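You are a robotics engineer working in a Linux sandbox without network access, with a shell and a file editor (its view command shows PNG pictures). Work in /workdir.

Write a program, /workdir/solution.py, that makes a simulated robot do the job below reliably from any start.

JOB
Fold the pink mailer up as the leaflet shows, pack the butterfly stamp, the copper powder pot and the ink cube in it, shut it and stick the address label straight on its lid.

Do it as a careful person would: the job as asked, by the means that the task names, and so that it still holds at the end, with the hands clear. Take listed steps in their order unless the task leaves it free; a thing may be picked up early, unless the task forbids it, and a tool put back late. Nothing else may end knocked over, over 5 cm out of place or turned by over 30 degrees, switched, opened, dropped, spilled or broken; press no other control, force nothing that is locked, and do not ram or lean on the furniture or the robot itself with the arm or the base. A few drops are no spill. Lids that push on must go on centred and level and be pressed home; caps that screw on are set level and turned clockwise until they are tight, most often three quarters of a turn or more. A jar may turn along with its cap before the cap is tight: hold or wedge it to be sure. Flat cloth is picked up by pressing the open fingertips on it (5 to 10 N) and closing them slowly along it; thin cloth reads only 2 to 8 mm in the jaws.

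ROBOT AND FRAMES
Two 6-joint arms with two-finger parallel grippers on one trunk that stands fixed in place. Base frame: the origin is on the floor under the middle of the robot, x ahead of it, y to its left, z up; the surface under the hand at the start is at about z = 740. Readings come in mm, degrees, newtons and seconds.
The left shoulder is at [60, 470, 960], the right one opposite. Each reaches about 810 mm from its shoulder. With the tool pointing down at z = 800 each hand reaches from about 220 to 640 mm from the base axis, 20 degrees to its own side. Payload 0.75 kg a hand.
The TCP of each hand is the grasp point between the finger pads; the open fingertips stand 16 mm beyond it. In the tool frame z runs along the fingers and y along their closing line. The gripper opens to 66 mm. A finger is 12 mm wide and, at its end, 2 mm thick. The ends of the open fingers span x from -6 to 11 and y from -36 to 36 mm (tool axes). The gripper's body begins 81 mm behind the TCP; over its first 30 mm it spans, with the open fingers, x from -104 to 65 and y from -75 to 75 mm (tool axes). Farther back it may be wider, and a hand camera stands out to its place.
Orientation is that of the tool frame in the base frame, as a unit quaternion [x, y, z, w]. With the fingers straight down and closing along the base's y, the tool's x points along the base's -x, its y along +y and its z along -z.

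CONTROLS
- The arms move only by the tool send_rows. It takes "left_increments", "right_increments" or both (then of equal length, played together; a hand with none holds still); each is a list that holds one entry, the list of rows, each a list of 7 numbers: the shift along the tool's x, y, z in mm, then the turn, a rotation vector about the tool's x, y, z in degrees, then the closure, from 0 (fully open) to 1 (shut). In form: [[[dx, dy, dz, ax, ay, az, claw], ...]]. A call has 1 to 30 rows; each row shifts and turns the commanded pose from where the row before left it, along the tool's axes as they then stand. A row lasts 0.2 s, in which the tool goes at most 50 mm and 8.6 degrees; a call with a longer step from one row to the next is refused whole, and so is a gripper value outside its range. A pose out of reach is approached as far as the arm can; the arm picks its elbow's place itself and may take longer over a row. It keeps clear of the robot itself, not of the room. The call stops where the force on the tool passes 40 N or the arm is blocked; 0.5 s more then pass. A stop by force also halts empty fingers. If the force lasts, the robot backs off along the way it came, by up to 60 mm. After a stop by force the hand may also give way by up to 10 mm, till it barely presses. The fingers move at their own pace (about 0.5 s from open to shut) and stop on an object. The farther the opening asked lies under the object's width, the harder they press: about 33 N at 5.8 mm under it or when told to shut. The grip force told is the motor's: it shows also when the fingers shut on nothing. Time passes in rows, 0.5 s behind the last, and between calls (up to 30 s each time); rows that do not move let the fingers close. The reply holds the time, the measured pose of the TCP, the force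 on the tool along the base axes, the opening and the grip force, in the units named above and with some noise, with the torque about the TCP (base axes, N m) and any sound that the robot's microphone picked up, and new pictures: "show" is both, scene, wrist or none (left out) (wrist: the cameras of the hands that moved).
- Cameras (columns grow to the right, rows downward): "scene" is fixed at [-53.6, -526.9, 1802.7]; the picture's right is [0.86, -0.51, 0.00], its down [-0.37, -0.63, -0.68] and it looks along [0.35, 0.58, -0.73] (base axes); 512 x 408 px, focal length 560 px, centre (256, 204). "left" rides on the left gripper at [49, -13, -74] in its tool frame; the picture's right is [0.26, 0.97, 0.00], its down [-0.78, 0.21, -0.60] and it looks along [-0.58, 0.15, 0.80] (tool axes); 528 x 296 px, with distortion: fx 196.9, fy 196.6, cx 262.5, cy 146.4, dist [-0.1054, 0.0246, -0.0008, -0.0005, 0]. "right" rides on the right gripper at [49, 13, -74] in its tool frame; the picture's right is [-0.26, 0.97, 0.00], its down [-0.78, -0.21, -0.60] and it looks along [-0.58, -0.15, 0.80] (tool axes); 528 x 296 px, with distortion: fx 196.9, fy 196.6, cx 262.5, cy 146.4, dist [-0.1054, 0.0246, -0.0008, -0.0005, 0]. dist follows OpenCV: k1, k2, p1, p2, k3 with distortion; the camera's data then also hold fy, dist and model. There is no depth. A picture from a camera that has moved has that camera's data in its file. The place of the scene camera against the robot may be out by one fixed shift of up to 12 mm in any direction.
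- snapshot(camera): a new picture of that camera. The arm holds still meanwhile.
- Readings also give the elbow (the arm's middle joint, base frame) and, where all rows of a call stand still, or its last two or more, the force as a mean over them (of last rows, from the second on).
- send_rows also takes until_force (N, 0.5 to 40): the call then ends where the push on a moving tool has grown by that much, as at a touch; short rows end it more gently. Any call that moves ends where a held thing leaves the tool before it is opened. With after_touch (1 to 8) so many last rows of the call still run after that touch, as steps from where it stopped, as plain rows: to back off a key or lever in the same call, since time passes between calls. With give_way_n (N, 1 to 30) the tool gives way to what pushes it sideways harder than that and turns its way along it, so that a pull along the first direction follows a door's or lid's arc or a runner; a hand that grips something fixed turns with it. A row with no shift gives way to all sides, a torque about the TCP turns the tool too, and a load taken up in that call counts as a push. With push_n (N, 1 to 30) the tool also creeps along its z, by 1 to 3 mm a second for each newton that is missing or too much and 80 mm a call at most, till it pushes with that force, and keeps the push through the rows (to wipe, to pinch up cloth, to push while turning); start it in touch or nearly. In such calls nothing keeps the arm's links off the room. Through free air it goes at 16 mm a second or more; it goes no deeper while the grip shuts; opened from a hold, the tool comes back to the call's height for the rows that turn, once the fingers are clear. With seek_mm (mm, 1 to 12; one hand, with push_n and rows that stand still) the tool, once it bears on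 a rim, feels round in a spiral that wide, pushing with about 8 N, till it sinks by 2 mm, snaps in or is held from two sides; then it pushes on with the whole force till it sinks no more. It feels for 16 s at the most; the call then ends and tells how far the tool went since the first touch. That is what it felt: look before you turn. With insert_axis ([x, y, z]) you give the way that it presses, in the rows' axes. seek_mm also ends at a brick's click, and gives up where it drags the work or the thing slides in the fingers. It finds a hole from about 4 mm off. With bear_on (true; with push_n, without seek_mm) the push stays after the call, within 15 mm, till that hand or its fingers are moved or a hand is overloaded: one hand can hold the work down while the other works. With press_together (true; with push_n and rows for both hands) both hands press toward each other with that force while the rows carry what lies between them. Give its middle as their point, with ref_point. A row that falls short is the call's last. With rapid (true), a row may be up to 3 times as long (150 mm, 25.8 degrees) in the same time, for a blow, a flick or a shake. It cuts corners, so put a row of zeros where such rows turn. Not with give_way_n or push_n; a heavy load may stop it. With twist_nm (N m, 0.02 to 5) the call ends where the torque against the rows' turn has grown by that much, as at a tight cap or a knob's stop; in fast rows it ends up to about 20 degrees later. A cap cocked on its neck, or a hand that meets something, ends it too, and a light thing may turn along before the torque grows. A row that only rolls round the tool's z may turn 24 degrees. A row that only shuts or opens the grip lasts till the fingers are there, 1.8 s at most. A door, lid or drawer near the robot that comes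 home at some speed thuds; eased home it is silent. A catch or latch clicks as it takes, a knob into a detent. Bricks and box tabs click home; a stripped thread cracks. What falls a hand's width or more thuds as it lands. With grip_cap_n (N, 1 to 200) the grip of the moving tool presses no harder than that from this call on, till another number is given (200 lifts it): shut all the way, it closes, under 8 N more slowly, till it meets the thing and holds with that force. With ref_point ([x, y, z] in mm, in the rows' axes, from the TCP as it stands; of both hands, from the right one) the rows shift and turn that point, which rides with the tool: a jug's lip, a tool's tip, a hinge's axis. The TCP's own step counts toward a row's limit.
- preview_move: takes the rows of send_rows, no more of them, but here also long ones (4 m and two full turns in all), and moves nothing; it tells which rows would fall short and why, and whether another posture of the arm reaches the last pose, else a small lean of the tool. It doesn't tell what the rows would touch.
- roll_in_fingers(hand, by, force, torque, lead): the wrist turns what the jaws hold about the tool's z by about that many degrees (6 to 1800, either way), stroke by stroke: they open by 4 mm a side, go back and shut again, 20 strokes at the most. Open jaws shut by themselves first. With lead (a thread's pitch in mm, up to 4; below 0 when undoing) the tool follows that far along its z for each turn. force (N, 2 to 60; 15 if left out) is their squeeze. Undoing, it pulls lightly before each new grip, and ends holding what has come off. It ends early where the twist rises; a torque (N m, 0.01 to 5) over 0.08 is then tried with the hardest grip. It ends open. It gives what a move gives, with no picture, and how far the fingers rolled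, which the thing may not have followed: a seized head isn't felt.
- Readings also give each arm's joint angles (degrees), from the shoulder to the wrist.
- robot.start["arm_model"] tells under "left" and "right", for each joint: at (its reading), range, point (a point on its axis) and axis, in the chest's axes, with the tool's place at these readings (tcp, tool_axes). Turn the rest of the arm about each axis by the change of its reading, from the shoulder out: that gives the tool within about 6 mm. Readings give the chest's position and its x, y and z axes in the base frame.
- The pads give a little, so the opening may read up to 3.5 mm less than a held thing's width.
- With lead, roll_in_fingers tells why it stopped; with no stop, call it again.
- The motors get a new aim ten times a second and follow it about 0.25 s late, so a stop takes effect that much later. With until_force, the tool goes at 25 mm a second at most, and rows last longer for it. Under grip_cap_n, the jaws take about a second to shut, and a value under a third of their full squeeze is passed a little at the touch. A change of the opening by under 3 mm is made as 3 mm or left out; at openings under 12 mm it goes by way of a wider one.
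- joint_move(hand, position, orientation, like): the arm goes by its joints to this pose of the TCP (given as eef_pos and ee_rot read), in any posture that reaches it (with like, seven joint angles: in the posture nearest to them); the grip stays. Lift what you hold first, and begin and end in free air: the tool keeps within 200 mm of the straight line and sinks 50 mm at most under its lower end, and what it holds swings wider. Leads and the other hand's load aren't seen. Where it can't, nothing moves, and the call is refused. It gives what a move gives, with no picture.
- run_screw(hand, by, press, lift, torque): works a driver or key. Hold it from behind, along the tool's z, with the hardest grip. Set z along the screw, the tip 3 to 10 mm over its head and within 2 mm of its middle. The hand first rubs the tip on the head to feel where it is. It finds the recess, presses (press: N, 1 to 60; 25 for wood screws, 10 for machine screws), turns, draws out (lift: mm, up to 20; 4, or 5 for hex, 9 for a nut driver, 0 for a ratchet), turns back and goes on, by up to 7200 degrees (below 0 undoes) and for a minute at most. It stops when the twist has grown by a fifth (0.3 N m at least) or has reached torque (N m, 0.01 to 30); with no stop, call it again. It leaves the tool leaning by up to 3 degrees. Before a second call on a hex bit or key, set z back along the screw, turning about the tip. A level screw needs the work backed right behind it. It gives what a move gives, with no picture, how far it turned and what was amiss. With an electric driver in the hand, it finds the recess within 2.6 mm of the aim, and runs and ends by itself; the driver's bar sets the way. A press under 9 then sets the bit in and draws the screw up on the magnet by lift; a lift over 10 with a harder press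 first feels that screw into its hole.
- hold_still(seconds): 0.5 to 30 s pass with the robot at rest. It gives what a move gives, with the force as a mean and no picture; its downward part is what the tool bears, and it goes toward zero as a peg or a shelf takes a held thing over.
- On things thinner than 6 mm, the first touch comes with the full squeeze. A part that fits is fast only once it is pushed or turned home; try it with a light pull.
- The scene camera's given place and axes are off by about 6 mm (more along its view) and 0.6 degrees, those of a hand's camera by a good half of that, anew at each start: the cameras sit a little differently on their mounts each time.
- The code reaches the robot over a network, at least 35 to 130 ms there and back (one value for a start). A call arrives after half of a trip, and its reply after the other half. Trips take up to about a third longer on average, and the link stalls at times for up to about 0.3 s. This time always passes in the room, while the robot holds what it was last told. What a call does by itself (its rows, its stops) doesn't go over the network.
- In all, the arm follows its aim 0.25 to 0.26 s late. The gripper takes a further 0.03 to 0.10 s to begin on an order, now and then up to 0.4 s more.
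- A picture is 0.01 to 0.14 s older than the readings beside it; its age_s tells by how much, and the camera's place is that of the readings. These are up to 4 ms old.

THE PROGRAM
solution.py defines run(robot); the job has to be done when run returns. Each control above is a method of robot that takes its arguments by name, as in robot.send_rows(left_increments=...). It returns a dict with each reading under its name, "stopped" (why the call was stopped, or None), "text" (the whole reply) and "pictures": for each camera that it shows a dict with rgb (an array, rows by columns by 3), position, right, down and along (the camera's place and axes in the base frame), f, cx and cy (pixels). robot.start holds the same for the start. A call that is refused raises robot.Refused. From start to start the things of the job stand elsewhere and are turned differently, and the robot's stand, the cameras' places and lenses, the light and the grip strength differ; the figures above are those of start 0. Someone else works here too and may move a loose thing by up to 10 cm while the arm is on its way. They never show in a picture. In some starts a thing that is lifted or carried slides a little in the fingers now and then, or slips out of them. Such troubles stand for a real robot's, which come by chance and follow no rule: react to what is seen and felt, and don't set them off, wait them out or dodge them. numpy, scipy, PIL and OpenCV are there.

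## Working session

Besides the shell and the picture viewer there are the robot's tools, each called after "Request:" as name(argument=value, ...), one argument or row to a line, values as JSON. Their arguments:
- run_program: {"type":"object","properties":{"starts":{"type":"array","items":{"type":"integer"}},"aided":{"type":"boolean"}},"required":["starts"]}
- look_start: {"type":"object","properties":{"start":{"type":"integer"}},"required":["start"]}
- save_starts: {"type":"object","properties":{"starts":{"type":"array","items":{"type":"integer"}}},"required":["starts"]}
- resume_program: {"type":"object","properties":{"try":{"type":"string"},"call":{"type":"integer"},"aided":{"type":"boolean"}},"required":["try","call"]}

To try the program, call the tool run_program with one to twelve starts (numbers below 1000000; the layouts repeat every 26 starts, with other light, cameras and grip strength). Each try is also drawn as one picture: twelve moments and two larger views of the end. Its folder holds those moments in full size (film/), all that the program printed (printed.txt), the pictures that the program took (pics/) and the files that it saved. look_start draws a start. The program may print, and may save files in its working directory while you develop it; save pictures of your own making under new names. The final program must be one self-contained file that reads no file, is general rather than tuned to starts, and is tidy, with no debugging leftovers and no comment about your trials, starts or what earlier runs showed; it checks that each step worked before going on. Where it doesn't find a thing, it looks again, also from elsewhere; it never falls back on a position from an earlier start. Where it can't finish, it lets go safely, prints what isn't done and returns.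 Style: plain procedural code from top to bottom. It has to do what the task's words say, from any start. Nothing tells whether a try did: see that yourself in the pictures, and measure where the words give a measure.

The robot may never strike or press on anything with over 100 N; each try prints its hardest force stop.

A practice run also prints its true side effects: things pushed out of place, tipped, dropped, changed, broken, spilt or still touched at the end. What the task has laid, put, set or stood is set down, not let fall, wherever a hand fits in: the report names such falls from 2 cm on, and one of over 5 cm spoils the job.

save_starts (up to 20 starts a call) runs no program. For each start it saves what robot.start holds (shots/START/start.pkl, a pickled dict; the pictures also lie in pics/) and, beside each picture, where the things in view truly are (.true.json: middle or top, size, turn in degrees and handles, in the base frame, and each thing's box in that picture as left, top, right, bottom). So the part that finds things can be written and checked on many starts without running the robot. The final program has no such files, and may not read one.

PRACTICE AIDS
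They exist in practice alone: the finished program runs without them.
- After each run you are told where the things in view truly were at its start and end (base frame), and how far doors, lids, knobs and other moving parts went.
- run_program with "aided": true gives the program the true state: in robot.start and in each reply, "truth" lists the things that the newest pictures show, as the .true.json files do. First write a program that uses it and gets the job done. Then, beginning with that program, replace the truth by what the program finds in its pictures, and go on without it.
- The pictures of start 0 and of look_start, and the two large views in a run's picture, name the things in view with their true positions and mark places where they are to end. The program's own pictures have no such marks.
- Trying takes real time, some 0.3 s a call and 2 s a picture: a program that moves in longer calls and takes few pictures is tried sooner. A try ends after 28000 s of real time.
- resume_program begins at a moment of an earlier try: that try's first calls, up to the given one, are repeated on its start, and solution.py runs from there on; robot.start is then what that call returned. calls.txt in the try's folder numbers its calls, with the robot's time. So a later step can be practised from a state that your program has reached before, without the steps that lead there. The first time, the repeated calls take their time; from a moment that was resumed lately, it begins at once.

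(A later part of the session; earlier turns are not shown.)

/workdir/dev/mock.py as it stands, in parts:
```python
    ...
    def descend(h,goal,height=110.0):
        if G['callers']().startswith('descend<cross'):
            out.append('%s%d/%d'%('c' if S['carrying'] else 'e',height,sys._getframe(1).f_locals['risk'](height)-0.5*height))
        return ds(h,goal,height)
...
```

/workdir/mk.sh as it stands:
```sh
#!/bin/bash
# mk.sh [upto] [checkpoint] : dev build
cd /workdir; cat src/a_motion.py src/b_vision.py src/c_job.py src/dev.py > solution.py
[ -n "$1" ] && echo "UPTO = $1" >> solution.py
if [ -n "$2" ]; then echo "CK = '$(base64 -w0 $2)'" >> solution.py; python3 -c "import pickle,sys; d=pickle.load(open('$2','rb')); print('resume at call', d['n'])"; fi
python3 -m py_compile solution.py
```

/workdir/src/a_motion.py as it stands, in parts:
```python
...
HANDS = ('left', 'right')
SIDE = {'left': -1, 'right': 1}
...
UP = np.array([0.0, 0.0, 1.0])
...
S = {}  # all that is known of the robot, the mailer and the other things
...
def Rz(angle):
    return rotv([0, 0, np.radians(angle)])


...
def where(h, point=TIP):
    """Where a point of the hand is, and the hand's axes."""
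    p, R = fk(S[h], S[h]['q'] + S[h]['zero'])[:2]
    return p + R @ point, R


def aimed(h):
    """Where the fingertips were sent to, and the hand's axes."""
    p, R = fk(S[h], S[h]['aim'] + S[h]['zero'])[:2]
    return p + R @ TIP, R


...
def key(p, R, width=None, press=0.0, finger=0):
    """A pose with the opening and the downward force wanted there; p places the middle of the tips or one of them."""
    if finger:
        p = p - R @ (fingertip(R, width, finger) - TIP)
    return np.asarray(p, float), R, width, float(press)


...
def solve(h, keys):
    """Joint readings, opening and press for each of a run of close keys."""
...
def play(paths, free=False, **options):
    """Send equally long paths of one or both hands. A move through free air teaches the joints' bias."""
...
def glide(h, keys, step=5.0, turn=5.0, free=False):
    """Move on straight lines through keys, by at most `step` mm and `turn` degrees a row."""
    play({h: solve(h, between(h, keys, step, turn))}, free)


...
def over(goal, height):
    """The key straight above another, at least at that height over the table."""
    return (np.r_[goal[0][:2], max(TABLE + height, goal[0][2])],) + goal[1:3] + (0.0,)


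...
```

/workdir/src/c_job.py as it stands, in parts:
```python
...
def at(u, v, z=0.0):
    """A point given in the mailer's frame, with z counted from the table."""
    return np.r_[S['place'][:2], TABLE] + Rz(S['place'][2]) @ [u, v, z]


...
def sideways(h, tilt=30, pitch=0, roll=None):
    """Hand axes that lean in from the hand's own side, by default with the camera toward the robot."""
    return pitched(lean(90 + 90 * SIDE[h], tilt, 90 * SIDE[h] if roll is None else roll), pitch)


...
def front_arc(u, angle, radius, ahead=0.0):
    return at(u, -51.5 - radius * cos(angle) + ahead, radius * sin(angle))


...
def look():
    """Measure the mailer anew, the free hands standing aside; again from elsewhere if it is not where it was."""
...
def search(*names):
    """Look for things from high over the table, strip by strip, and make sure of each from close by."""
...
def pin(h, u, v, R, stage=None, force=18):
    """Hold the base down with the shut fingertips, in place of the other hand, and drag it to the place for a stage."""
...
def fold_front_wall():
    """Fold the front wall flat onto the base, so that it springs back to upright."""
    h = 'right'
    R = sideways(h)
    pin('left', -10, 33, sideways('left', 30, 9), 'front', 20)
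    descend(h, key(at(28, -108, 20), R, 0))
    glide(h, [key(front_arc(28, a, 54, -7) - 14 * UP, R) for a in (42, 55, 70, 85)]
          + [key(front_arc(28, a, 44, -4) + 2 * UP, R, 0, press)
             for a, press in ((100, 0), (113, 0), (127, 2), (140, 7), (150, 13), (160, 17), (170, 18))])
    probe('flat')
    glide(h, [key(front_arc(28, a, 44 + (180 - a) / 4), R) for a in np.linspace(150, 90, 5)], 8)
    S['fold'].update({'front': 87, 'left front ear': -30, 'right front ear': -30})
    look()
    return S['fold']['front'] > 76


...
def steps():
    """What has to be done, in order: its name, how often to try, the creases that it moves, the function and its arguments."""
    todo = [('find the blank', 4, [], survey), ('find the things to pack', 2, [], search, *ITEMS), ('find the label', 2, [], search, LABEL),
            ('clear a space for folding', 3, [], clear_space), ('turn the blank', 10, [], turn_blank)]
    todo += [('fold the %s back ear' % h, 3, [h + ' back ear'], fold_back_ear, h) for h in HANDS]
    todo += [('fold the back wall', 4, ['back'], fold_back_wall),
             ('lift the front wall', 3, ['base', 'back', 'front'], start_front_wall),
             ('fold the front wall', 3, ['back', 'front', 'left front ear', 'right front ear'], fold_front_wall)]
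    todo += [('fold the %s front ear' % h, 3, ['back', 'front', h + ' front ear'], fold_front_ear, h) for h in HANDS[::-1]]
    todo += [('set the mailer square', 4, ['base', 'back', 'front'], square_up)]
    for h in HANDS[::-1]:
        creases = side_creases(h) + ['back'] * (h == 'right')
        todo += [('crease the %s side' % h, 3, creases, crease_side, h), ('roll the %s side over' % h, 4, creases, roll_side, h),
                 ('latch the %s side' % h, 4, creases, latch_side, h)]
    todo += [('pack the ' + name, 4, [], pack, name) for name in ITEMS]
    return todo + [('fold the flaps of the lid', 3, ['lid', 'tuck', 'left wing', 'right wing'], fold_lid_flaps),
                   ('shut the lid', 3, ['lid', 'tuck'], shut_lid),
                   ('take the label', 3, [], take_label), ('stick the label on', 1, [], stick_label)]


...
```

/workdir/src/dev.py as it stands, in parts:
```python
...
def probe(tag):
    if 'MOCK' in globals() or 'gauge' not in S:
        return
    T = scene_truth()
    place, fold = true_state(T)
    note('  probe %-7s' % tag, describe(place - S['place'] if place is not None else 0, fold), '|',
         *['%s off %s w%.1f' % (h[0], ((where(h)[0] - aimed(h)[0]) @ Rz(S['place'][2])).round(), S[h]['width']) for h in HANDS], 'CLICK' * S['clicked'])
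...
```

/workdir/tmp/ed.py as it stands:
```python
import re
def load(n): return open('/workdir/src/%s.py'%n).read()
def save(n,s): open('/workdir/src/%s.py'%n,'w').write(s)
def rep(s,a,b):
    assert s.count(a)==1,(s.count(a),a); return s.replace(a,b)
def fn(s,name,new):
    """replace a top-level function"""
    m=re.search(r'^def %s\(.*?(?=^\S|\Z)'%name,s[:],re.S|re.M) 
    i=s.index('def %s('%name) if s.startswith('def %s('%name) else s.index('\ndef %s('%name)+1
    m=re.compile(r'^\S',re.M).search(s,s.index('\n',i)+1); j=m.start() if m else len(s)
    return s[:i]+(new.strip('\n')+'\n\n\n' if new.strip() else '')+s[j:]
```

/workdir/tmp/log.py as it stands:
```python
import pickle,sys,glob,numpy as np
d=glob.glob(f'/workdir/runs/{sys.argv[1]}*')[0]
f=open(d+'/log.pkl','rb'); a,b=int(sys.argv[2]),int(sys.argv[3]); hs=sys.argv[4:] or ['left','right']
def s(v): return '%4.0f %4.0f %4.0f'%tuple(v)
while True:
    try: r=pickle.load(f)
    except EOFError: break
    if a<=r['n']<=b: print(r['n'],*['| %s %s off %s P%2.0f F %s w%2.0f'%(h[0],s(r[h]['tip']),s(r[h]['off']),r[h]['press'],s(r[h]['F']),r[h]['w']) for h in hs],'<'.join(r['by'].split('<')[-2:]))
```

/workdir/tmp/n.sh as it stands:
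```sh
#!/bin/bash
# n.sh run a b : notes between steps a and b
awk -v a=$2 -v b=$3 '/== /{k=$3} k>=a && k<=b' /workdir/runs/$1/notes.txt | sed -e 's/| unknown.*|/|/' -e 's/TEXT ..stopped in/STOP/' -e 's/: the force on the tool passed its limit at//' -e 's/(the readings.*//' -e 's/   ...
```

```bash
cd /workdir/tmp && cat > e69.py <<'E'
from ed import *
c=load('c_job')
c=rep(c,"""          + [key(front_arc(28, a, 44, -4) + 2 * UP, R, 0, press)
             for a, press in ((100, 0), (113, 0), (127, 2), (140, 7), (150, 13), (160, 17), (170, 18))])
""","""          + [key(front_arc(28, a, 44, ahead) + 2 * UP, R, 0, press)
             for a, ahead, press in ((100, -4, 0), (113, -1, 0), (127, 4, 3), (140, 8, 8), (150, 9, 12), (160, 7, 14), (168, 4, 14))])
""")
c=rep(c,"('fold the front wall', 3,","('fold the front wall', 4,")
save('c_job',c)
E
python3 e69.py; cd ..; ./mk.sh 9 runs/068_start4/ck_08.pkl; tmp/n.sh 068_start3 21 22 200
```

```text
resume at call 209
 501 == 21 pack the ink cube
 504 [400 5 -89] Ltop=94 Rtop=93 Lout=90 Lin=85 Rout=90 Rin=86 | moved [ 1 2 -0] err [ 1 -0 0.1] | pack:1733
 509 match cube 110 0.80 [509 318 761] 202 err [0 2 0] -0 tilt 0 in box [-310 117 21] -69.2
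 517 [399 4 -89] Ltop=94 Lout=90 Lin=85 Rtop=93 Rout=90 F=90 | moved [-0 -2 0] err [ 0 -2 0.1] | pack:1739
 529 match cube 110 0.70 [375 30 764] 182 err [0 0 0] 1 tilt 0 in box [-27 -24 24] -89.0
 531 [394 3 -88] Ltop=94 Lout=90 Lin=85 Rtop=93 Rout=90 Rin=86 F=89 | moved [-5 -0 0] err [-1 -2 0] | pack:1747
 531 == 22 fold the flaps of the lid
 534 [395 5 -88] Ltop=94 Rtop=93 Lout=90 Lin=85 Rout=90 Rin=86 | moved [1 2 0] err [ 0 -0 0.1] | fold_lid_flaps:1769
 544 probe lid [-0 0 0] B=90 Rtop=93 Rin=86 Rout=90 Ltop=94 F=89 | l off [2 0 5] w66.0 r off [-0 -2 -3] w1.8 CLICK
 551 probe Lwing [ 2 -3 -1] Lwing=172 lid=2 Ltop=94 Lin=85 Lout=90 B=90 Rtop=93 Rin=86 T=2 | l off [-1 0 -2] w6.8 r off [ 4 2 -3] w1.8 CLICK
 560 probe Rwing [ 3 0 -4] Lwing=172 lid=3 Ltop=94 tuck=2 Lin=85 Lout=90 Rtop=93 B=90 Rin=86 | l off [ -5 -2 -12] w6.4 r off [11 12 3] w0.0 CLICK
 567 probe tuck [ 3 -7 1] Lwing=172 tuck=112 lid=4 Ltop=94 Lin=85 Lout=90 B=90 Rwing=4 Rtop=93 F=90 | l off [ -1 -6 -14] w5.8 r off [-1 7 17] w0.0 CLICK
 575 [405 -1 -86] Lwing=104 Rwing=4 Ltop=94 tuck=56 Rtop=93 Lout=90 Lin=85 Rout=90 Rin=86 | moved [ 9 -6 2] err [ 0 -1 -0.2] | fold_lid_flaps:1786
 577 [405 -1 -86] Lwing=104 Rwing=4 Ltop=94 tuck=56 Rtop=93 Lout=90 Rout=90 Lin=85 Rin=86 | moved [ 0 0 -0] err [ 0 -1 -0.2] | fold_lid_flaps:1769
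 591 [423 -1 -85] tuck=66 Lwing=103 Rtop=95 Ltop=94 Rout=90 Rin=84 lid=43 Lout=90 Lin=85 | moved [18 0 1] err [ 1 -1 -0] tuck~60 Lwing~-3 | 
 593 [422 -1 -85] tuck=66 Lwing=103 Rtop=95 Ltop=94 Rout=90 Rin=84 lid=43 Lout=90 Lin=85 | moved [-0 -0 0] err [ 1 -1 0.3] Lwing~-2 Rwing~6 | fold_lid_flaps:1769
 608 [447 37 -84] tuck=66 Lwing=103 Ltop=94 Rtop=94 Lout=90 lid=43 Lin=85 F=90 Rout=90 | moved [25 38 1] err [0 0 0.1] Lwing~3 | 
 612 [448 36 -84] tuck=66 Lwing=103 Ltop=94 Rtop=94 lid=43 Lout=90 Lin=85 Rout=90 F=90 | moved [ 0 -1 0] err [ 0 -1 0.4] Lwing~11 | 
```

Request:
resume_program(
  try="068_start4",
  call=209,
  aided=true,
)

```text
start 4: the program ran to its end; ended at 602 s after 61 calls; force stops 3, the hardest at 40 N; side effects: kit box is still touched; picture: runs/069_start4/film.png
truly, at the start (base frame, mm): pink mailer middle [389.0, 39.0, 741.0], turned -69.0 degrees; butterfly stamp middle [601.0, 392.0, 752.0], turned 26.0 degrees; pink mailer inside top [393.0, 40.0, 743.0], turned -69.0 degrees; copper powder pot middle [349.0, 332.0, 758.0], turned -75.0 degrees; ink cube middle [505.0, 496.0, 750.0], turned 10.0 degrees; address label middle [425.0, -275.0, 815.0], turned -61.0 degrees; pink mailer front wall middle [317.0, 11.0, 741.0], turned to 0.0 degrees (shut 90.0, open 0.0); pink mailer right front ear middle [356.0, -89.0, 741.0], turned to -0.0 degrees (shut 90.0, open 0.0); pink mailer right outer wall middle [430.0, -69.0, 741.0], turned to -0.0 degrees (shut 90.0, open 0.0); pink mailer left front ear middle [280.0, 111.0, 741.0], turned to -0.0 degrees (shut 90.0, open 0.0); pink mailer left inner wall middle [327.0, 201.0, 741.0], turned to -0.0 degrees (shut 90.0, open 0.0); pink mailer right wall top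 middle [441.0, -97.0, 741.0], turned to -0.0 degrees (shut 90.0, open 0.0); pink mailer left back ear middle [423.0, 166.0, 741.0], turned to 0.0 degrees (shut 90.0, open 0.0); pink mailer left wall top middle [338.0, 174.0, 741.0], turned to -0.0 degrees (shut 90.0, open 0.0); pink mailer left lid wing middle [500.0, 184.0, 741.0], turned to 0.0 degrees (shut 90.0, open 0.0); pink mailer right inner wall middle [451.0, -124.0, 741.0], turned to -0.0 degrees (shut 90.0, open 0.0)
truly, at the end (base frame, mm): pink mailer middle [392.0, 52.0, 741.0], turned -83.0 degrees; butterfly stamp middle [601.0, 392.0, 752.0], turned 26.0 degrees; pink mailer inside top [396.0, 52.0, 743.0], turned -83.0 degrees; copper powder pot middle [349.0, 332.0, 758.0], turned -75.0 degrees; ink cube middle [505.0, 496.0, 750.0], turned 10.0 degrees; address label middle [425.0, -275.0, 815.0], turned -61.0 degrees; pink mailer back wall middle [465.0, 60.0, 757.0], turned to 34.4 degrees (shut 90.0, open 0.0); pink mailer left back ear middle [442.0, 143.0, 774.0], turned to 90.0 degrees (shut 90.0, open 0.0); pink mailer front wall middle [342.0, 46.0, 768.0], turned to 92.7 degrees (shut 90.0, open 0.0); pink mailer left outer wall middle [379.0, 166.0, 742.0], turned to 0.8 degrees (shut 90.0, open 0.0); pink mailer right back ear middle [461.0, -25.0, 774.0], turned to 91.4 degrees (shut 90.0, open 0.0); pink mailer lid middle [528.0, 67.0, 800.0], turned to -0.1 degrees (shut 90.0, open 0.0); pink mailer left front ear middle [317.0, 146.0, 767.0], turned to -39.2 degrees (shut 90.0, open 0.0); pink mailer left wall top middle [376.0, 196.0, 742.0], turned to 0.1 degrees (shut 90.0, open 0.0); pink mailer left lid wing middle [517.0, 163.0, 800.0], turned to 0.0 degrees (shut 90.0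, open 0.0); pink mailer right outer wall middle [406.0, -63.0, 742.0], turned to 0.7 degrees (shut 90.0, open 0.0)
truly, parts that move: pink mailer front wall turns from 90 (shut) to 0 (open) degrees: 0 at the start, 0 to 161.7 on the way, 92.7 at the end; pink mailer right front ear turns from 90 (shut) to 0 (open) degrees: -0 at the start, -78.9 to 0.2 on the way, -39.2 at the end; pink mailer right outer wall turns from 90 (shut) to 0 (open) degrees: -0 at the start, -0 to 0.7 on the way, 0.7 at the end; pink mailer left front ear turns from 90 (shut) to 0 (open) degrees: -0 at the start, -78.9 to 0.1 on the way, -39.2 at the end; pink mailer left inner wall turns from 90 (shut) to 0 (open) degrees: -0 at the start, -0 to -0 on the way, -0 at the end; pink mailer right wall top turns from 90 (shut) to 0 (open) degrees: -0 at the start, -0 to 0.1 on the way, 0.1 at the end; pink mailer left back ear turns from 90 (shut) to 0 (open) degrees: 0 at the start, 0 to 172 on the way, 90 at the end; pink mailer left wall top turns from 90 (shut) to 0 (open) degrees: -0 at the start, -0 to 0.2 on the way, 0.1 at the end
Trouble while trying to fold the front wall: stopped in row 25 (right hand): the force on the tool passed its limit at 40 N (the readings are from after the stop); the commanded pose is now the measured one
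Trouble while trying to fold the front wall: stopped in row 25 (right hand): the force on the tool passed its limit at 40 N (the readings are from after the stop); the commanded pose is now the measured one
step 9 (fold the front wall) took 3 tries
ended after step 9, call 270, 139 s real
```

```bash
cd /workdir && tmp/n.sh 069_start4 9 9 150; python3 tmp/log.py 069_start4 210 270 | grep "glide<fold_front_wall"; python3 - <<'E'
import pickle,numpy as np
f=open('runs/069_start4/log.pkl','rb')
while True:
    try: r=pickle.load(f)
    except EOFError: break
    if r['by'].startswith('glide<fold_front_wall'): print(r['n'],np.degrees(r['right']['q']).round(), np.degrees(r['right']['q']-r['right']['aim']).round(1))
E
grep -m3 "stopped" runs/069_start4/notes.txt | cut -c1-300
```

```text
 209 == 9 fold the front wall
 218 [392 43 -84] B=34 Lbe=90 Rbe=91 F=41 | moved [-1 -0 -0] err [0 1 0] Rfe~1 | fold_front_wall:1519
 221 STOP row 25 (right hand) 40 N 
 229 [392 43 -84] B=34 Lbe=90 F=81 Rbe=91 Lfe=-11 | moved [0 0 0] err [-1 1 0.1] F~69 Lfe~0 Rfe~-5 | 
 238 [392 44 -84] B=34 Lbe=90 F=81 Rbe=91 Lfe=-11 | moved [-0 0 0] err [-1 1 0.2] F~69 Lfe~0 Rfe~-5 | fold_front_wall:1519
 241 STOP row 25 (right hand) 40 N 
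 249 [394 45 -84] B=34 Lbe=90 F=86 Rbe=91 Lfe=-20 | moved [ 2 1 -0] err [-1 1 0.2] F~69 Lfe~0 Rfe~-9 | 
 258 [393 44 -84] B=34 Lbe=90 F=86 Rbe=91 Lfe=-20 | moved [-1 -1 0] err [-1 1 0.4] F~71 Lfe~0 Rfe~-11 | fold_front_wall:1519
 262 STOP row 25 (left hand) 40 N 
 265 probe flat [2 0 0] F=162 B=34 Rfe=-79 Lbe=90 Rbe=91 Lfe=-79 | l off [-0 2 3] w0.0 r off [ -4 -11 7] w0.0 
 270 [395 45 -84] B=34 Lbe=90 F=93 Rbe=91 Lfe=-39 | moved [2 1 0] err [-1 0 -0.1] F~83 Lfe~-30 Rfe~-31 | fold_front_wall:1527
221 | l  -10   36    6 off    1    2    3 P20 F    2    1    2 w 0 | r   12  -26   29 off  -15  -22   18 P14 F   -2   -0    3 w 0 glide<fold_front_wall:1521
241 | l  -10   32    6 off    0   -2    3 P20 F    2    2    1 w 0 | r   18  -21   27 off   -9  -16   16 P14 F   -4    4    2 w 0 glide<fold_front_wall:1521
262 | l  -10   35    8 off    0    1    5 P20 F   -1   -3    1 w 0 | r   24  -17   22 off   -4  -13   10 P14 F   -8    9   -1 w 0 glide<fold_front_wall:1521
263 | l  -10   35    6 off   -0    1    3 P17 F   -5   -7   13 w 0 | r   24  -18   23 off   -4  -13   12 P14 F   -5    6    0 w 0 glide<fold_front_wall:1521
264 | l  -11   35    6 off   -0    2    3 P17 F   -6   -6   13 w 0 | r   24  -16   18 off   -4  -11    7 P14 F    4   -3   28 w 0 glide<fold_front_wall:1521
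266 | l  -10   35    6 off    0    1    3 P17 F   -6   -5   15 w 0 | r   27  -56   69 off   -1   -4    3 P 0 F   -9   11   -5 w 0 glide<fold_front_wall:1525
221 [50. 48. 76. 37. 41. 15.] [ 2.4 -2.1  0.3 -0.8  1.9  1.3]
241 [49. 48. 76. 38. 41. 15.] [ 1.6 -2.   0.6 -0.4  1.8  0.8]
262 [48. 48. 75. 37. 42. 16.] [ 0.9 -1.4  0.3 -0.8  2.3  1.2]
264 [48. 49. 75. 38. 41. 14.] [ 0.7 -1.   0.5  0.4  1.5 -0.6]
266 [51. 38. 86. 37. 39. 19.] [ 0.1 -0.4  0.3  0.6  0.6 -0.3]
 221 TEXT ['stopped in row 25 (right hand): the force on the tool passed its limit at 40 N (the readings are from after the stop); the commanded pose is now the measured one']
 241 TEXT ['stopped in row 25 (right hand): the force on the tool passed its limit at 40 N (the readings are from after the stop); the commanded pose is now the measured one']
 262 TEXT ['stopped in row 25 (left hand): the force on the tool passed its limit at 40 N (the readings are from after the stop); the commanded pose is now the measured one']
```

```bash
cd /workdir/tmp && cat > e70.py <<'E'
from ed import *
c=load('c_job')
c=fn(c,'fold_front_wall','''
def fold_front_wall():
    """Fold the front wall flat onto the base, so that it springs back to upright; the last stretch takes both hands."""
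    h, o = 'right', 'left'

    def on_wall(hand, angle, radius=44, ahead=0, press=0):
        return key(front_arc(SIDE[hand] * 28, angle, radius, ahead) + 2 * UP, sideways(hand), 0, press)

    pin(o, -10, 33, sideways(o, 30, 9), 'front', 20)
    descend(h, key(at(28, -108, 20), sideways(h), 0))
    glide(h, [key(front_arc(28, a, 54, -7) - 14 * UP, sideways(h)) for a in (42, 55, 70, 85)]
          + [on_wall(h, 100, ahead=-4), on_wall(h, 113, ahead=-2), on_wall(h, 127, press=3), on_wall(h, 140, press=10)])
    here = key(*aimed(o))
    glide(o, [here, over(here, 60), over(on_wall(o, 135), 60), on_wall(o, 135)], 8)
    probe('both')
    down = list(zip(np.linspace(140, 168, 10), np.linspace(44, 45, 10), np.linspace(0, 2, 10), np.linspace(8, 15, 10)))
    back = [(a, 44 + (170 - a) / 4, 0, max(0, (a - 135) / 3)) for a in np.linspace(160, 90, 11)]
    play({hand: solve(hand, [on_wall(hand, *row) for row in down]) for hand in HANDS})
    probe('flat')
    play({hand: solve(hand, [on_wall(hand, *row) for row in back]) for hand in HANDS})
    S['fold'].update({'front': 87, 'left front ear': -30, 'right front ear': -30})
    look()
    return S['fold']['front'] > 76
''')
save('c_job',c)
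E
python3 e70.py; cd ..; ./mk.sh 9 runs/068_start4/ck_08.pkl; python3 tmp/log.py 068_start3 551 561
```

```text
resume at call 209
552 | l  -49   55  109 off   -2   -0   -5 P 6 F   -0    2    8 w 7 | r   14   56  131 off    4    2   -3 P 6 F    3   -0   12 w 2 glide<fold_lid_flaps:1775
553 | l  -50   55  106 off   -2   -1   -8 P 6 F   -1    2    8 w 7 | r   12   57  132 off    2    3   -2 P 0 F   -1    5   -5 w 2 let_go<fold_lid_flaps:1776
554 | l  -50   55  105 off   -3   -1   -9 P 6 F    0    1    7 w 7 | r    9   56  134 off   -1    1   -0 P 0 F   -0    0   -4 w30 let_go<fold_lid_flaps:1776
555 | l  -50   54  105 off   -3   -1   -9 P 6 F   -0    0    6 w 7 | r   75   54  219 off    2   -1   -5 P 0 F   -6    9   -1 w30 let_go<fold_lid_flaps:1776
556 | l  -50   54  104 off   -3   -1  -10 P 6 F   -1    0    6 w 7 | r  102   79  170 off   -0   -0    0 P 0 F   -1    1    4 w 0 fold_wing<fold_lid_flaps:1777
557 | l  -50   54  104 off   -3   -1  -10 P 6 F   -0   -0    6 w 7 | r  102   79  114 off   -1   -0    0 P 0 F    1    0    4 w 0 fold_wing<fold_lid_flaps:1777
558 | l  -51   52  102 off   -4   -3  -12 P 6 F   -6   -3   11 w 7 | r   59   66  117 off   12   11    3 P 0 F   18   -8    4 w 6 fold_wing<fold_lid_flaps:1777
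559 | l  -52   53  102 off   -5   -2  -12 P 6 F   -7   -3    8 w 6 | r   59   67  117 off   11   12    3 P 0 F   14   -5    5 w 0 fold_wing<fold_lid_flaps:1777
561 | l  -47   46  101 off    1  -10  -13 P 6 F   -0   -3    5 w 7 | r  127   40  112 off    1    3   -2 P 0 F   -5   11   -4 w42 leave_wing<fold_lid_flaps:1779
```

Request:
resume_program(
  try="068_start4",
  call=209,
  aided=true,
)

```text
start 4: the program ran to its end; ended at 603 s after 59 calls; force stops 1, the hardest at 40 N; side effects: none; picture: runs/070_start4/film.png
truly, at the start (base frame, mm): pink mailer middle [389.0, 39.0, 741.0], turned -69.0 degrees; butterfly stamp middle [601.0, 392.0, 752.0], turned 26.0 degrees; pink mailer inside top [393.0, 40.0, 743.0], turned -69.0 degrees; copper powder pot middle [349.0, 332.0, 758.0], turned -75.0 degrees; ink cube middle [505.0, 496.0, 750.0], turned 10.0 degrees; address label middle [425.0, -275.0, 815.0], turned -61.0 degrees; pink mailer front wall middle [317.0, 11.0, 741.0], turned to 0.0 degrees (shut 90.0, open 0.0); pink mailer right front ear middle [356.0, -89.0, 741.0], turned to -0.0 degrees (shut 90.0, open 0.0); pink mailer right outer wall middle [430.0, -69.0, 741.0], turned to -0.0 degrees (shut 90.0, open 0.0); pink mailer left front ear middle [280.0, 111.0, 741.0], turned to -0.0 degrees (shut 90.0, open 0.0); pink mailer left inner wall middle [327.0, 201.0, 741.0], turned to -0.0 degrees (shut 90.0, open 0.0); pink mailer right wall top middle [441.0, -97.0, 741.0], turned to -0.0 degrees (shut 90.0, open 0.0); pink mailer left back ear middle [423.0, 166.0, 741.0], turned to 0.0 degrees (shut 90.0, open 0.0); pink mailer left wall top middle [338.0, 174.0, 741.0], turned to -0.0 degrees (shut 90.0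, open 0.0); pink mailer left lid wing middle [500.0, 184.0, 741.0], turned to 0.0 degrees (shut 90.0, open 0.0); pink mailer right inner wall middle [451.0, -124.0, 741.0], turned to -0.0 degrees (shut 90.0, open 0.0)
truly, at the end (base frame, mm): pink mailer middle [492.0, 79.0, 741.0], turned -71.0 degrees; butterfly stamp middle [601.0, 392.0, 752.0], turned 26.0 degrees; pink mailer inside top [496.0, 80.0, 743.0], turned -71.0 degrees; copper powder pot middle [349.0, 332.0, 758.0], turned -75.0 degrees; ink cube middle [505.0, 496.0, 750.0], turned 10.0 degrees; address label middle [425.0, -275.0, 815.0], turned -61.0 degrees; pink mailer left front ear middle [399.0, 156.0, 767.0], turned to -35.9 degrees (shut 90.0, open 0.0); pink mailer right front ear middle [466.0, -39.0, 767.0], turned to -35.8 degrees (shut 90.0, open 0.0); pink mailer left inner wall middle [435.0, 243.0, 742.0], turned to -0.0 degrees (shut 90.0, open 0.0); pink mailer left wall top middle [445.0, 216.0, 742.0], turned to 0.1 degrees (shut 90.0, open 0.0); pink mailer left outer wall middle [455.0, 188.0, 742.0], turned to 0.5 degrees (shut 90.0, open 0.0); pink mailer left back ear middle [520.0, 178.0, 774.0], turned to 91.2 degrees (shut 90.0, open 0.0); pink mailer front wall middle [445.0, 62.0, 768.0], turned to 92.9 degrees (shut 90.0, open 0.0); pink mailer left lid wing middle [589.0, 214.0, 801.0], turned to 0.0 degrees (shut 90.0, open 0.0); label feeder middle [458.0, -257.0, 777.0], turned -61.0 degrees; pink mailer right outer wall middle [530.0, -30.0, 742.0], turned to 0.6 degrees (shut 90.0, open 0.0)
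truly, parts that move: pink mailer front wall turns from 90 (shut) to 0 (open) degrees: 0 at the start, 0 to 162.6 on the way, 92.9 at the end; pink mailer right front ear turns from 90 (shut) to 0 (open) degrees: -0 at the start, -70 to 0.2 on the way, -35.8 at the end; pink mailer right outer wall turns from 90 (shut) to 0 (open) degrees: -0 at the start, -0 to 0.9 on the way, 0.6 at the end; pink mailer left front ear turns from 90 (shut) to 0 (open) degrees: -0 at the start, -70 to 0.1 on the way, -35.9 at the end; pink mailer left inner wall turns from 90 (shut) to 0 (open) degrees: -0 at the start, -0 to -0 on the way, -0 at the end; pink mailer right wall top turns from 90 (shut) to 0 (open) degrees: -0 at the start, -0 to 0.1 on the way, 0.1 at the end; pink mailer left back ear turns from 90 (shut) to 0 (open) degrees: 0 at the start, 0 to 93 on the way, 91.2 at the end; pink mailer left wall top turns from 90 (shut) to 0 (open) degrees: -0 at the start, -0 to 0.1 on the way, 0.1 at the end
Trouble while trying to fold the front wall: stopped in row 11 (right hand): the force on the tool passed its limit at 40 N (the readings are from after the stop); the commanded pose is now the measured one
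step 9 (fold the front wall) took 2 tries
ended after step 9, call 268, 125 s real
```

```bash
cd /workdir && tmp/n.sh 070_start4 9 9 170; python3 tmp/log.py 070_start4 210 270 | grep -E "\| (glide<)?fold_front_wall|[0-9] (glide<)?fold_front_wall"
```

```text
 209 == 9 fold the front wall
 218 [392 44 -84] B=34 Lbe=90 Rbe=91 F=41 | moved [-0 0 -0] err [-1 1 0] Rfe~1 | fold_front_wall:1522
 226 probe both [78 13 12] F=48 Lfe=-4 Rfe=-4 Lbe=90 B=32 T=11 | l off [ 2 -0 4] w0.0 r off [ 9 -7 -22] w0.0 
 227 STOP row 11 (right hand) 40 N 
 240 [461 62 -67] Lfe=-4 Rfe=-4 Lbe=91 F=47 | moved [69 18 17] err [-1 1 0.2] B~36 | 
 245 [461 62 -67] Rfe=-4 Lbe=91 Lfe=-4 F=47 | moved [-0 -0 0] err [-1 1 0.3] B~37 | 
 252 [463 61 -67] B=35 Lbe=91 F=47 Rbe=91 Lfe=-4 | moved [ 1 -1 0] err [-0 1 0.3] Rfe~-2 | fold_front_wall:1522
 258 probe both [ 0 -1 -0] F=152 Lfe=-41 Rfe=-41 Lbe=91 Rbe=91 B=35 | l off [-0 -1 1] w0.0 r off [-6 -3 -5] w0.0 
 260 probe flat [ 9 -2 0] F=162 Lfe=-70 Rfe=-70 Lbe=91 Rbe=91 B=35 | l off [-3 -8 5] w0.0 r off [ 2 -3 6] w0.0 
 268 [495 72 -71] Lfe=-36 Rfe=-36 Lbe=91 F=93 | moved [32 11 -4] err [-1 1 0.1] B~37 | fold_front_wall:1535
223 | l  -11   36    6 off   -1    2    3 P20 F    3    2   24 w 0 | r   24  -33   24 off   -4  -15   -6 P10 F    9  -17   15 w 0 glide<fold_front_wall:1524
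224 | l  -27  -18   54 off    1    2   21 P 0 F    0    2    8 w 0 | r   36  -25    9 off    8   -7  -21 P10 F    3   -4    5 w 0 glide<fold_front_wall:1527
225 | l  -26  -21   37 off    2   -0    4 P 0 F    3    1    4 w 0 | r   36  -25    9 off    9   -7  -22 P10 F    2   -2    3 w 0 glide<fold_front_wall:1527
227 | l  -34  -13    5 off   -6   -8   -7 P15 F    2    1    2 w 0 | r   32  -18    4 off    3  -12   -8 P15 F   -6    5   -1 w 0 fold_front_wall:1531
255 | l  -12   34    6 off   -1    2    3 P20 F    5    3   27 w 0 | r   22  -22   28 off   -6   -4   -2 P10 F   -2   -0   16 w 0 glide<fold_front_wall:1524
256 | l  -29  -20   49 off   -1    0   16 P 0 F    2    2    4 w 0 | r   22  -21   25 off   -6   -3   -5 P10 F   -2   -5   14 w 0 glide<fold_front_wall:1527
257 | l  -28  -21   34 off   -0   -1    1 P 0 F    2    2    4 w 0 | r   22  -21   25 off   -6   -3   -5 P10 F   -1   -5   14 w 0 glide<fold_front_wall:1527
259 | l  -31  -14   16 off   -3   -8    5 P15 F  -14   -9   24 w 0 | r   30   -9   18 off    2   -3    6 P15 F   -8   19   15 w 0 fold_front_wall:1531
261 | l  -28  -53   71 off   -0   -2    5 P 0 F   11    5   -4 w 0 | r   25  -52   81 off   -3   -0   15 P 0 F   -7   20   -2 w 0 fold_front_wall:1533
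```

```bash
cd /workdir && for d in runs/06[0-8]_*; do [ -f $d/notes.txt ] || continue; python3 - $d <<'E'
import sys,re
L=open(sys.argv[1]+'/notes.txt').read().split('\n')
st=None; F={}; cnt={}
for l in L:
    m=re.search(r'== \d+ (.*)',l)
    if m: st=m.group(1); continue
    m=re.search(r' F=(\d+)',l)
    if m and 'probe' not in l: F[st]=m.group(1)
    if 'probe over' in l: cnt[st]=cnt.get(st,0)+1
if 'roll the right side over' in cnt: print(sys.argv[1][5:], [F.get(k) for k in ('fold the front wall','fold the right front ear','fold the left front ear','set the mailer square')], [v for k,v in cnt.items() if 'right' in k], st)
E
done
```

```text
063_start14 ['89', '80', '81', None] [2] fold the flaps of the lid
063_start7 ['88', '80', '78', None] [4] roll the right side over
065_start0 ['87', '79', '80', None] [2] shut the lid
065_start14 ['89', '80', '80', None] [4] roll the right side over
065_start15 ['90', '80', '77', None] [1] stick the label on
065_start16 ['89', '80', '80', None] [1] pack the ink cube
065_start2 ['85', '78', '77', None] [1] stick the label on
065_start5 ['88', '79', '78', None] [1] stick the label on
065_start8 ['89', '80', '81', None] [1] stick the label on
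066_start10 ['86', '78', '78', None] [1] roll the left side over
066_start14 ['89', '79', '80', None] [1] stick the label on
066_start16 ['90', '80', '81', None] [1] roll the left side over
066_start19 ['88', '79', '79', None] [1] roll the left side over
066_start22 ['83', '73', '66', None] [3] latch the right side
066_start23 ['89', '81', '80', None] [1] roll the left side over
066_start7 ['86', '78', '77', None] [1] stick the label on
067_start0 ['80', '73', '73', '80'] [4] roll the right side over
067_start1 ['90', '80', '81', '91'] [1] stick the label on
067_start10 ['89', '81', '80', '90'] [1] stick the label on
067_start16 ['89', '80', '78', '90'] [1] shut the lid
067_start19 ['87', '79', '80', '88'] [4] roll the right side over
067_start22 ['82', '74', '75', '75'] [1] stick the label on
067_start23 ['89', '80', '80', '90'] [1] shut the lid
067_start3 ['80', '74', '74', '80'] [4] roll the right side over
068_start20 ['88', '80', '80', '88'] [1] stick the label on
068_start3 ['90', '80', '82', '91'] [1] fold the flaps of the lid
```

```bash
cd /workdir/tmp && cat > e71.py <<'E'
from ed import *
c=load('c_job')
c=fn(c,'fold_front_wall','''
def fold_front_wall():
    """Fold the front wall flat onto the base, so that it springs back to upright."""
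    h = 'right'
    R = sideways(h)
    pin('left', -10, 33, sideways('left', 30, 9), 'front', 20)
    descend(h, key(at(28, -108, 20), R, 0))
    glide(h, [key(front_arc(28, a, 54, -7) - 14 * UP, R) for a in (42, 55, 70, 85)]
          + [key(front_arc(28, a, 44, ahead) + 2 * UP, R, 0, press) for a, ahead, press in ((100, -4, 0), (113, 0, 0), (130, 8, 4))])
    for _ in range(10):  # the wall is stiff from here on: keep the finger near its edge
        _, v, z = (where(h)[0] - at(0, -51.5)) @ Rz(S['place'][2])
        angle = np.degrees(np.arctan2(z, -v))
        probe('%.0f r%.0f F%s' % (angle, np.hypot(v, z), (np.array(S['reply']['right_wrist_force']) @ Rz(S['place'][2])).round()))
        if angle > 153:
            break
        glide(h, [key(aimed(h)[0] + 0.8 * (front_arc(28, angle + 8, 45) - where(h)[0]), R, 0, 4)], 3)
    glide(h, [key(front_arc(28, a, 44 + (170 - a) / 4), R) for a in np.linspace(150, 90, 5)], 8)
    S['fold'].update({'front': 87, 'left front ear': -30, 'right front ear': -30})
    look()
    return S['fold']['front'] > 76
''')
save('c_job',c)
E
python3 e71.py; cd ..; ./mk.sh 9 runs/068_start4/ck_08.pkl
```

```text
resume at call 209
```

Request:
resume_program(
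  try="068_start4",
  call=209,
  aided=true,
)

```text
start 4: the program ran to its end; ended at 530 s after 30 calls; force stops 0; side effects: kit box is still touched; picture: runs/071_start4/film.png
truly, at the start (base frame, mm): pink mailer middle [389.0, 39.0, 741.0], turned -69.0 degrees; butterfly stamp middle [601.0, 392.0, 752.0], turned 26.0 degrees; pink mailer inside top [393.0, 40.0, 743.0], turned -69.0 degrees; copper powder pot middle [349.0, 332.0, 758.0], turned -75.0 degrees; ink cube middle [505.0, 496.0, 750.0], turned 10.0 degrees; address label middle [425.0, -275.0, 815.0], turned -61.0 degrees; pink mailer front wall middle [317.0, 11.0, 741.0], turned to 0.0 degrees (shut 90.0, open 0.0); pink mailer right front ear middle [356.0, -89.0, 741.0], turned to -0.0 degrees (shut 90.0, open 0.0); pink mailer right outer wall middle [430.0, -69.0, 741.0], turned to -0.0 degrees (shut 90.0, open 0.0); pink mailer left front ear middle [280.0, 111.0, 741.0], turned to -0.0 degrees (shut 90.0, open 0.0); pink mailer left inner wall middle [327.0, 201.0, 741.0], turned to -0.0 degrees (shut 90.0, open 0.0); pink mailer right wall top middle [441.0, -97.0, 741.0], turned to -0.0 degrees (shut 90.0, open 0.0); pink mailer left back ear middle [423.0, 166.0, 741.0], turned to 0.0 degrees (shut 90.0, open 0.0); pink mailer left wall top middle [338.0, 174.0, 741.0], turned to -0.0 degrees (shut 90.0, open 0.0); pink mailer left lid wing middle [500.0, 184.0, 741.0], turned to 0.0 degrees (shut 90.0, open 0.0); pink mailer right inner wall middle [451.0, -124.0, 741.0], turned to -0.0 degrees (shut 90.0, open 0.0)
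truly, at the end (base frame, mm): pink mailer middle [391.0, 50.0, 741.0], turned -83.0 degrees; butterfly stamp middle [601.0, 392.0, 752.0], turned 26.0 degrees; pink mailer inside top [395.0, 50.0, 743.0], turned -83.0 degrees; copper powder pot middle [349.0, 332.0, 758.0], turned -75.0 degrees; ink cube middle [505.0, 496.0, 750.0], turned 10.0 degrees; address label middle [425.0, -275.0, 815.0], turned -61.0 degrees; pink mailer back wall middle [464.0, 59.0, 757.0], turned to 34.4 degrees (shut 90.0, open 0.0); pink mailer left back ear middle [439.0, 141.0, 774.0], turned to 90.0 degrees (shut 90.0, open 0.0); pink mailer front wall middle [340.0, 43.0, 768.0], turned to 91.6 degrees (shut 90.0, open 0.0); pink mailer left outer wall middle [376.0, 164.0, 742.0], turned to 0.2 degrees (shut 90.0, open 0.0); pink mailer right back ear middle [460.0, -27.0, 774.0], turned to 91.4 degrees (shut 90.0, open 0.0); pink mailer lid middle [526.0, 67.0, 800.0], turned to -0.2 degrees (shut 90.0, open 0.0); pink mailer left front ear middle [314.0, 144.0, 767.0], turned to -36.2 degrees (shut 90.0, open 0.0); pink mailer left wall top middle [373.0, 193.0, 742.0], turned to 0.1 degrees (shut 90.0, open 0.0); pink mailer left lid wing middle [515.0, 162.0, 800.0], turned to 0.0 degrees (shut 90.0, open 0.0); pink mailer right outer wall middle [405.0, -64.0, 742.0], turned to 0.4 degrees (shut 90.0, open 0.0)
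truly, parts that move: pink mailer front wall turns from 90 (shut) to 0 (open) degrees: 0 at the start, 0 to 159.3 on the way, 91.6 at the end; pink mailer right front ear turns from 90 (shut) to 0 (open) degrees: -0 at the start, -72.2 to 0.2 on the way, -36.2 at the end; pink mailer right outer wall turns from 90 (shut) to 0 (open) degrees: -0 at the start, -0 to 0.6 on the way, 0.4 at the end; pink mailer left front ear turns from 90 (shut) to 0 (open) degrees: -0 at the start, -72.2 to 0.1 on the way, -36.2 at the end; pink mailer left inner wall turns from 90 (shut) to 0 (open) degrees: -0 at the start, -0 to -0 on the way, -0 at the end; pink mailer right wall top turns from 90 (shut) to 0 (open) degrees: -0 at the start, -0 to 0.1 on the way, 0.1 at the end; pink mailer left back ear turns from 90 (shut) to 0 (open) degrees: 0 at the start, 0 to 90 on the way, 90 at the end; pink mailer left wall top turns from 90 (shut) to 0 (open) degrees: -0 at the start, -0 to 0.1 on the way, 0.1 at the end
ended after step 9, call 239, 57 s real
```

```bash
cd /workdir && tmp/n.sh 071_start4 9 9 170 | head -40
```

```text
 209 == 9 fold the front wall
 218 [392 43 -84] B=34 Lbe=90 Rbe=91 F=41 | moved [-1 -0 -0] err [-0 0 0] Rfe~1 | fold_front_wall:1519
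 222 probe 127 r41 F[ 10 -17 8] [ 0 -0 -0] F=139 B=34 Lbe=90 Rfe=-7 Rbe=91 Lfe=-7 | l off [-0 1 3] w0.0 r off [ -7 -12 -3] w0.0 
 224 probe 130 r40 F[ 7 -19 8] [ 0 -0 -0] F=142 B=34 Lbe=90 Rfe=-14 Rbe=91 Lfe=-14 | l off [-0 1 3] w0.0 r off [-10 -16 -4] w0.0 
 226 probe 132 r40 F[ 6 -21 9] [ 0 -0 -0] B=34 F=144 Lbe=90 Rfe=-19 Rbe=91 Lfe=-19 | l off [-0 1 3] w0.0 r off [-12 -21 -5] w0.0 
 228 probe 138 r44 F[ 5 -21 8] [ 3 -1 1] B=34 F=146 Lbe=90 Rfe=-27 Rbe=91 Lfe=-27 | l off [-1 1 3] w0.0 r off [-13 -22 -4] w0.0 
 230 probe 141 r44 F[ 10 -25 12] [ 3 -1 1] B=34 F=150 Lbe=90 Rfe=-38 Rbe=91 Lfe=-38 | l off [-1 2 3] w0.0 r off [-14 -24 -3] w0.0 
 232 probe 151 r50 F[ 5 -17 9] [ 3 -1 1] B=34 F=158 Rfe=-69 Lbe=90 Rbe=91 Lfe=-69 | l off [-1 2 3] w0.0 r off [-13 -18 -3] w0.0 
 234 probe 157 r61 F[-1 1 11] [ 3 -1 1] B=34 F=159 Rfe=-72 Rbe=91 Lbe=90 Lfe=-72 | l off [-1 2 3] w0.0 r off [-7 -4 3] w0.0 
 239 [393 43 -83] B=34 Lbe=90 F=92 Rbe=91 Lfe=-36 | moved [2 0 1] err [-1 1 -0] F~84 Lfe~-30 Rfe~-32 | fold_front_wall:1532
```

```bash
cd /workdir && grep -H -E "probe (Lwing|Rwing|tuck)" runs/06[5-8]*/notes.txt | sed -E 's/runs.//; s/.notes.txt: *[0-9]+ +probe//; s/(Ltop|Rtop|Lin|Rin|Lout|Rout|B|F|Lfe|Rfe|Lbe|Rbe)=[0-9]+ ?//g; s/CLICK//; s/\. / /g; s/\.\]/]/g; s/ +/ /g' | grep -v " Lwing \["
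```

```text
065_start0 Rwing [8 0 3] Lwing=172 Rwing=172 | l off [-2 -0 -3] w5.9 r off [3 4 0] w7.0 
065_start0 tuck [8 0 2] Lwing=172 tuck=104 lid=4 Rwing=101 | l off [-1 -3 -4] w5.9 r off [-2 4 19] w0.0 
065_start15 Rwing [ 6 -2 1] Lwing=172 Rwing=172 | l off [-1 0 -1] w5.3 r off [ 4 0 -1] w6.1 
065_start15 tuck [ 7 -4 1] Lwing=172 tuck=112 lid=4 Rwing=93 | l off [ 1 -2 -1] w5.7 r off [-0 5 18] w0.0 
065_start2 Rwing [ 9 -4 3] Lwing=172 Rwing=172 | l off [-3 2 -1] w5.2 r off [ 6 5 -1] w7.4 
065_start2 tuck [ 8 -6 1] Lwing=172 tuck=113 lid=3 Rwing=102 | l off [-0 -1 -2] w5.6 r off [-1 4 16] w0.0 
065_start5 Rwing [ 6 -1 2] Lwing=172 Rwing=172 | l off [-1 -1 -3] w5.9 r off [ 7 3 -1] w5.5 
065_start5 tuck [ 7 -2 2] Lwing=172 tuck=106 lid=3 Rwing=93 | l off [-1 -3 -3] w5.9 r off [-0 4 18] w0.0 
065_start8 Rwing [ 7 -5 2] Lwing=172 Rwing=172 | l off [-2 -1 -3] w5.1 r off [ 6 3 -2] w6.0 
065_start8 tuck [ 7 -6 2] Lwing=172 tuck=115 lid=2 Rwing=95 | l off [-0 -4 -3] w5.4 r off [-0 3 13] w0.0 
066_start14 Rwing [ 4 -2 2] Lwing=172 Rwing=172 | l off [ 0 -3 -2] w6.3 r off [ 4 1 -0] w6.0 
066_start14 tuck [ 6 -1 2] Lwing=172 tuck=90 lid=6 Rwing=93 T=3 | l off [-0 -1 -2] w6.3 r off [-2 6 24] w0.0 
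066_start7 Rwing [ 9 -3 3] Lwing=172 Rwing=172 | l off [-1 0 -2] w6.0 r off [5 5 0] w7.0 
066_start7 tuck [ 9 -4 2] Lwing=172 tuck=93 lid=3 Rwing=101 | l off [-0 -1 -3] w6.0 r off [-2 3 21] w0.0 
067_start1 Rwing [ 6 -3 1] Rwing=172 Lwing=172 | l off [-1 -1 -2] w5.5 r off [ 5 3 -3] w6.1 
067_start1 tuck [ 7 -3 2] Lwing=172 tuck=104 lid=3 Rwing=94 | l off [-1 -2 -3] w5.5 r off [-0 4 18] w0.0 
067_start10 Rwing [ 9 -6 1] Lwing=172 Rwing=172 | l off [-2 0 -1] w5.5 r off [4 4 0] w6.7 
067_start10 tuck [11 -7 2] tuck=105 Lwing=172 lid=3 Rwing=93 | l off [-1 -1 -2] w5.2 r off [ 1 4 16] w0.0 
067_start16 Rwing [ 6 -4 1] Lwing=172 Rwing=172 | l off [-3 -1 -3] w5.5 r off [ 8 3 -1] w5.3 
067_start16 tuck [ 6 -6 0] Lwing=172 tuck=115 lid=3 Rwing=96 | l off [ 0 -4 -4] w5.5 r off [ 1 4 15] w0.0 
067_start22 Rwing [ 7 -4 3] Lwing=172 Rwing=172 | l off [-0 -1 -2] w5.3 r off [ 2 3 -0] w7.4 
067_start22 tuck [ 5 -5 2] Lwing=172 tuck=89 lid=2 Rwing=101 | l off [ 1 -3 -2] w5.6 r off [-4 2 24] w0.0 
067_start23 Rwing [5 0 1] Lwing=172 Rwing=172 | l off [-1 -0 -2] w6.5 r off [-0 1 -1] w7.1 
067_start23 tuck [ 7 -2 1] Lwing=172 tuck=102 lid=4 Rwing=102 | l off [ 0 -3 -3] w6.5 r off [ 1 2 19] w0.0 
068_start20 Rwing [ 8 -3 2] Lwing=172 Rwing=172 | l off [-3 -1 -3] w5.4 r off [ 4 4 -0] w6.8 
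068_start20 tuck [ 8 -5 2] Lwing=172 tuck=114 lid=2 Rwing=101 | l off [-0 -4 -3] w5.4 r off [-1 4 12] w0.0 
068_start3 Rwing [ 3 0 -4] Lwing=172 lid=3 tuck=2 | l off [ -5 -2 -12] w6.4 r off [11 12 3] w0.0 
068_start3 tuck [ 3 -7 1] Lwing=172 tuck=112 lid=4 Rwing=4 | l off [ -1 -6 -14] w5.8 r off [-1 7 17] w0.0 
```

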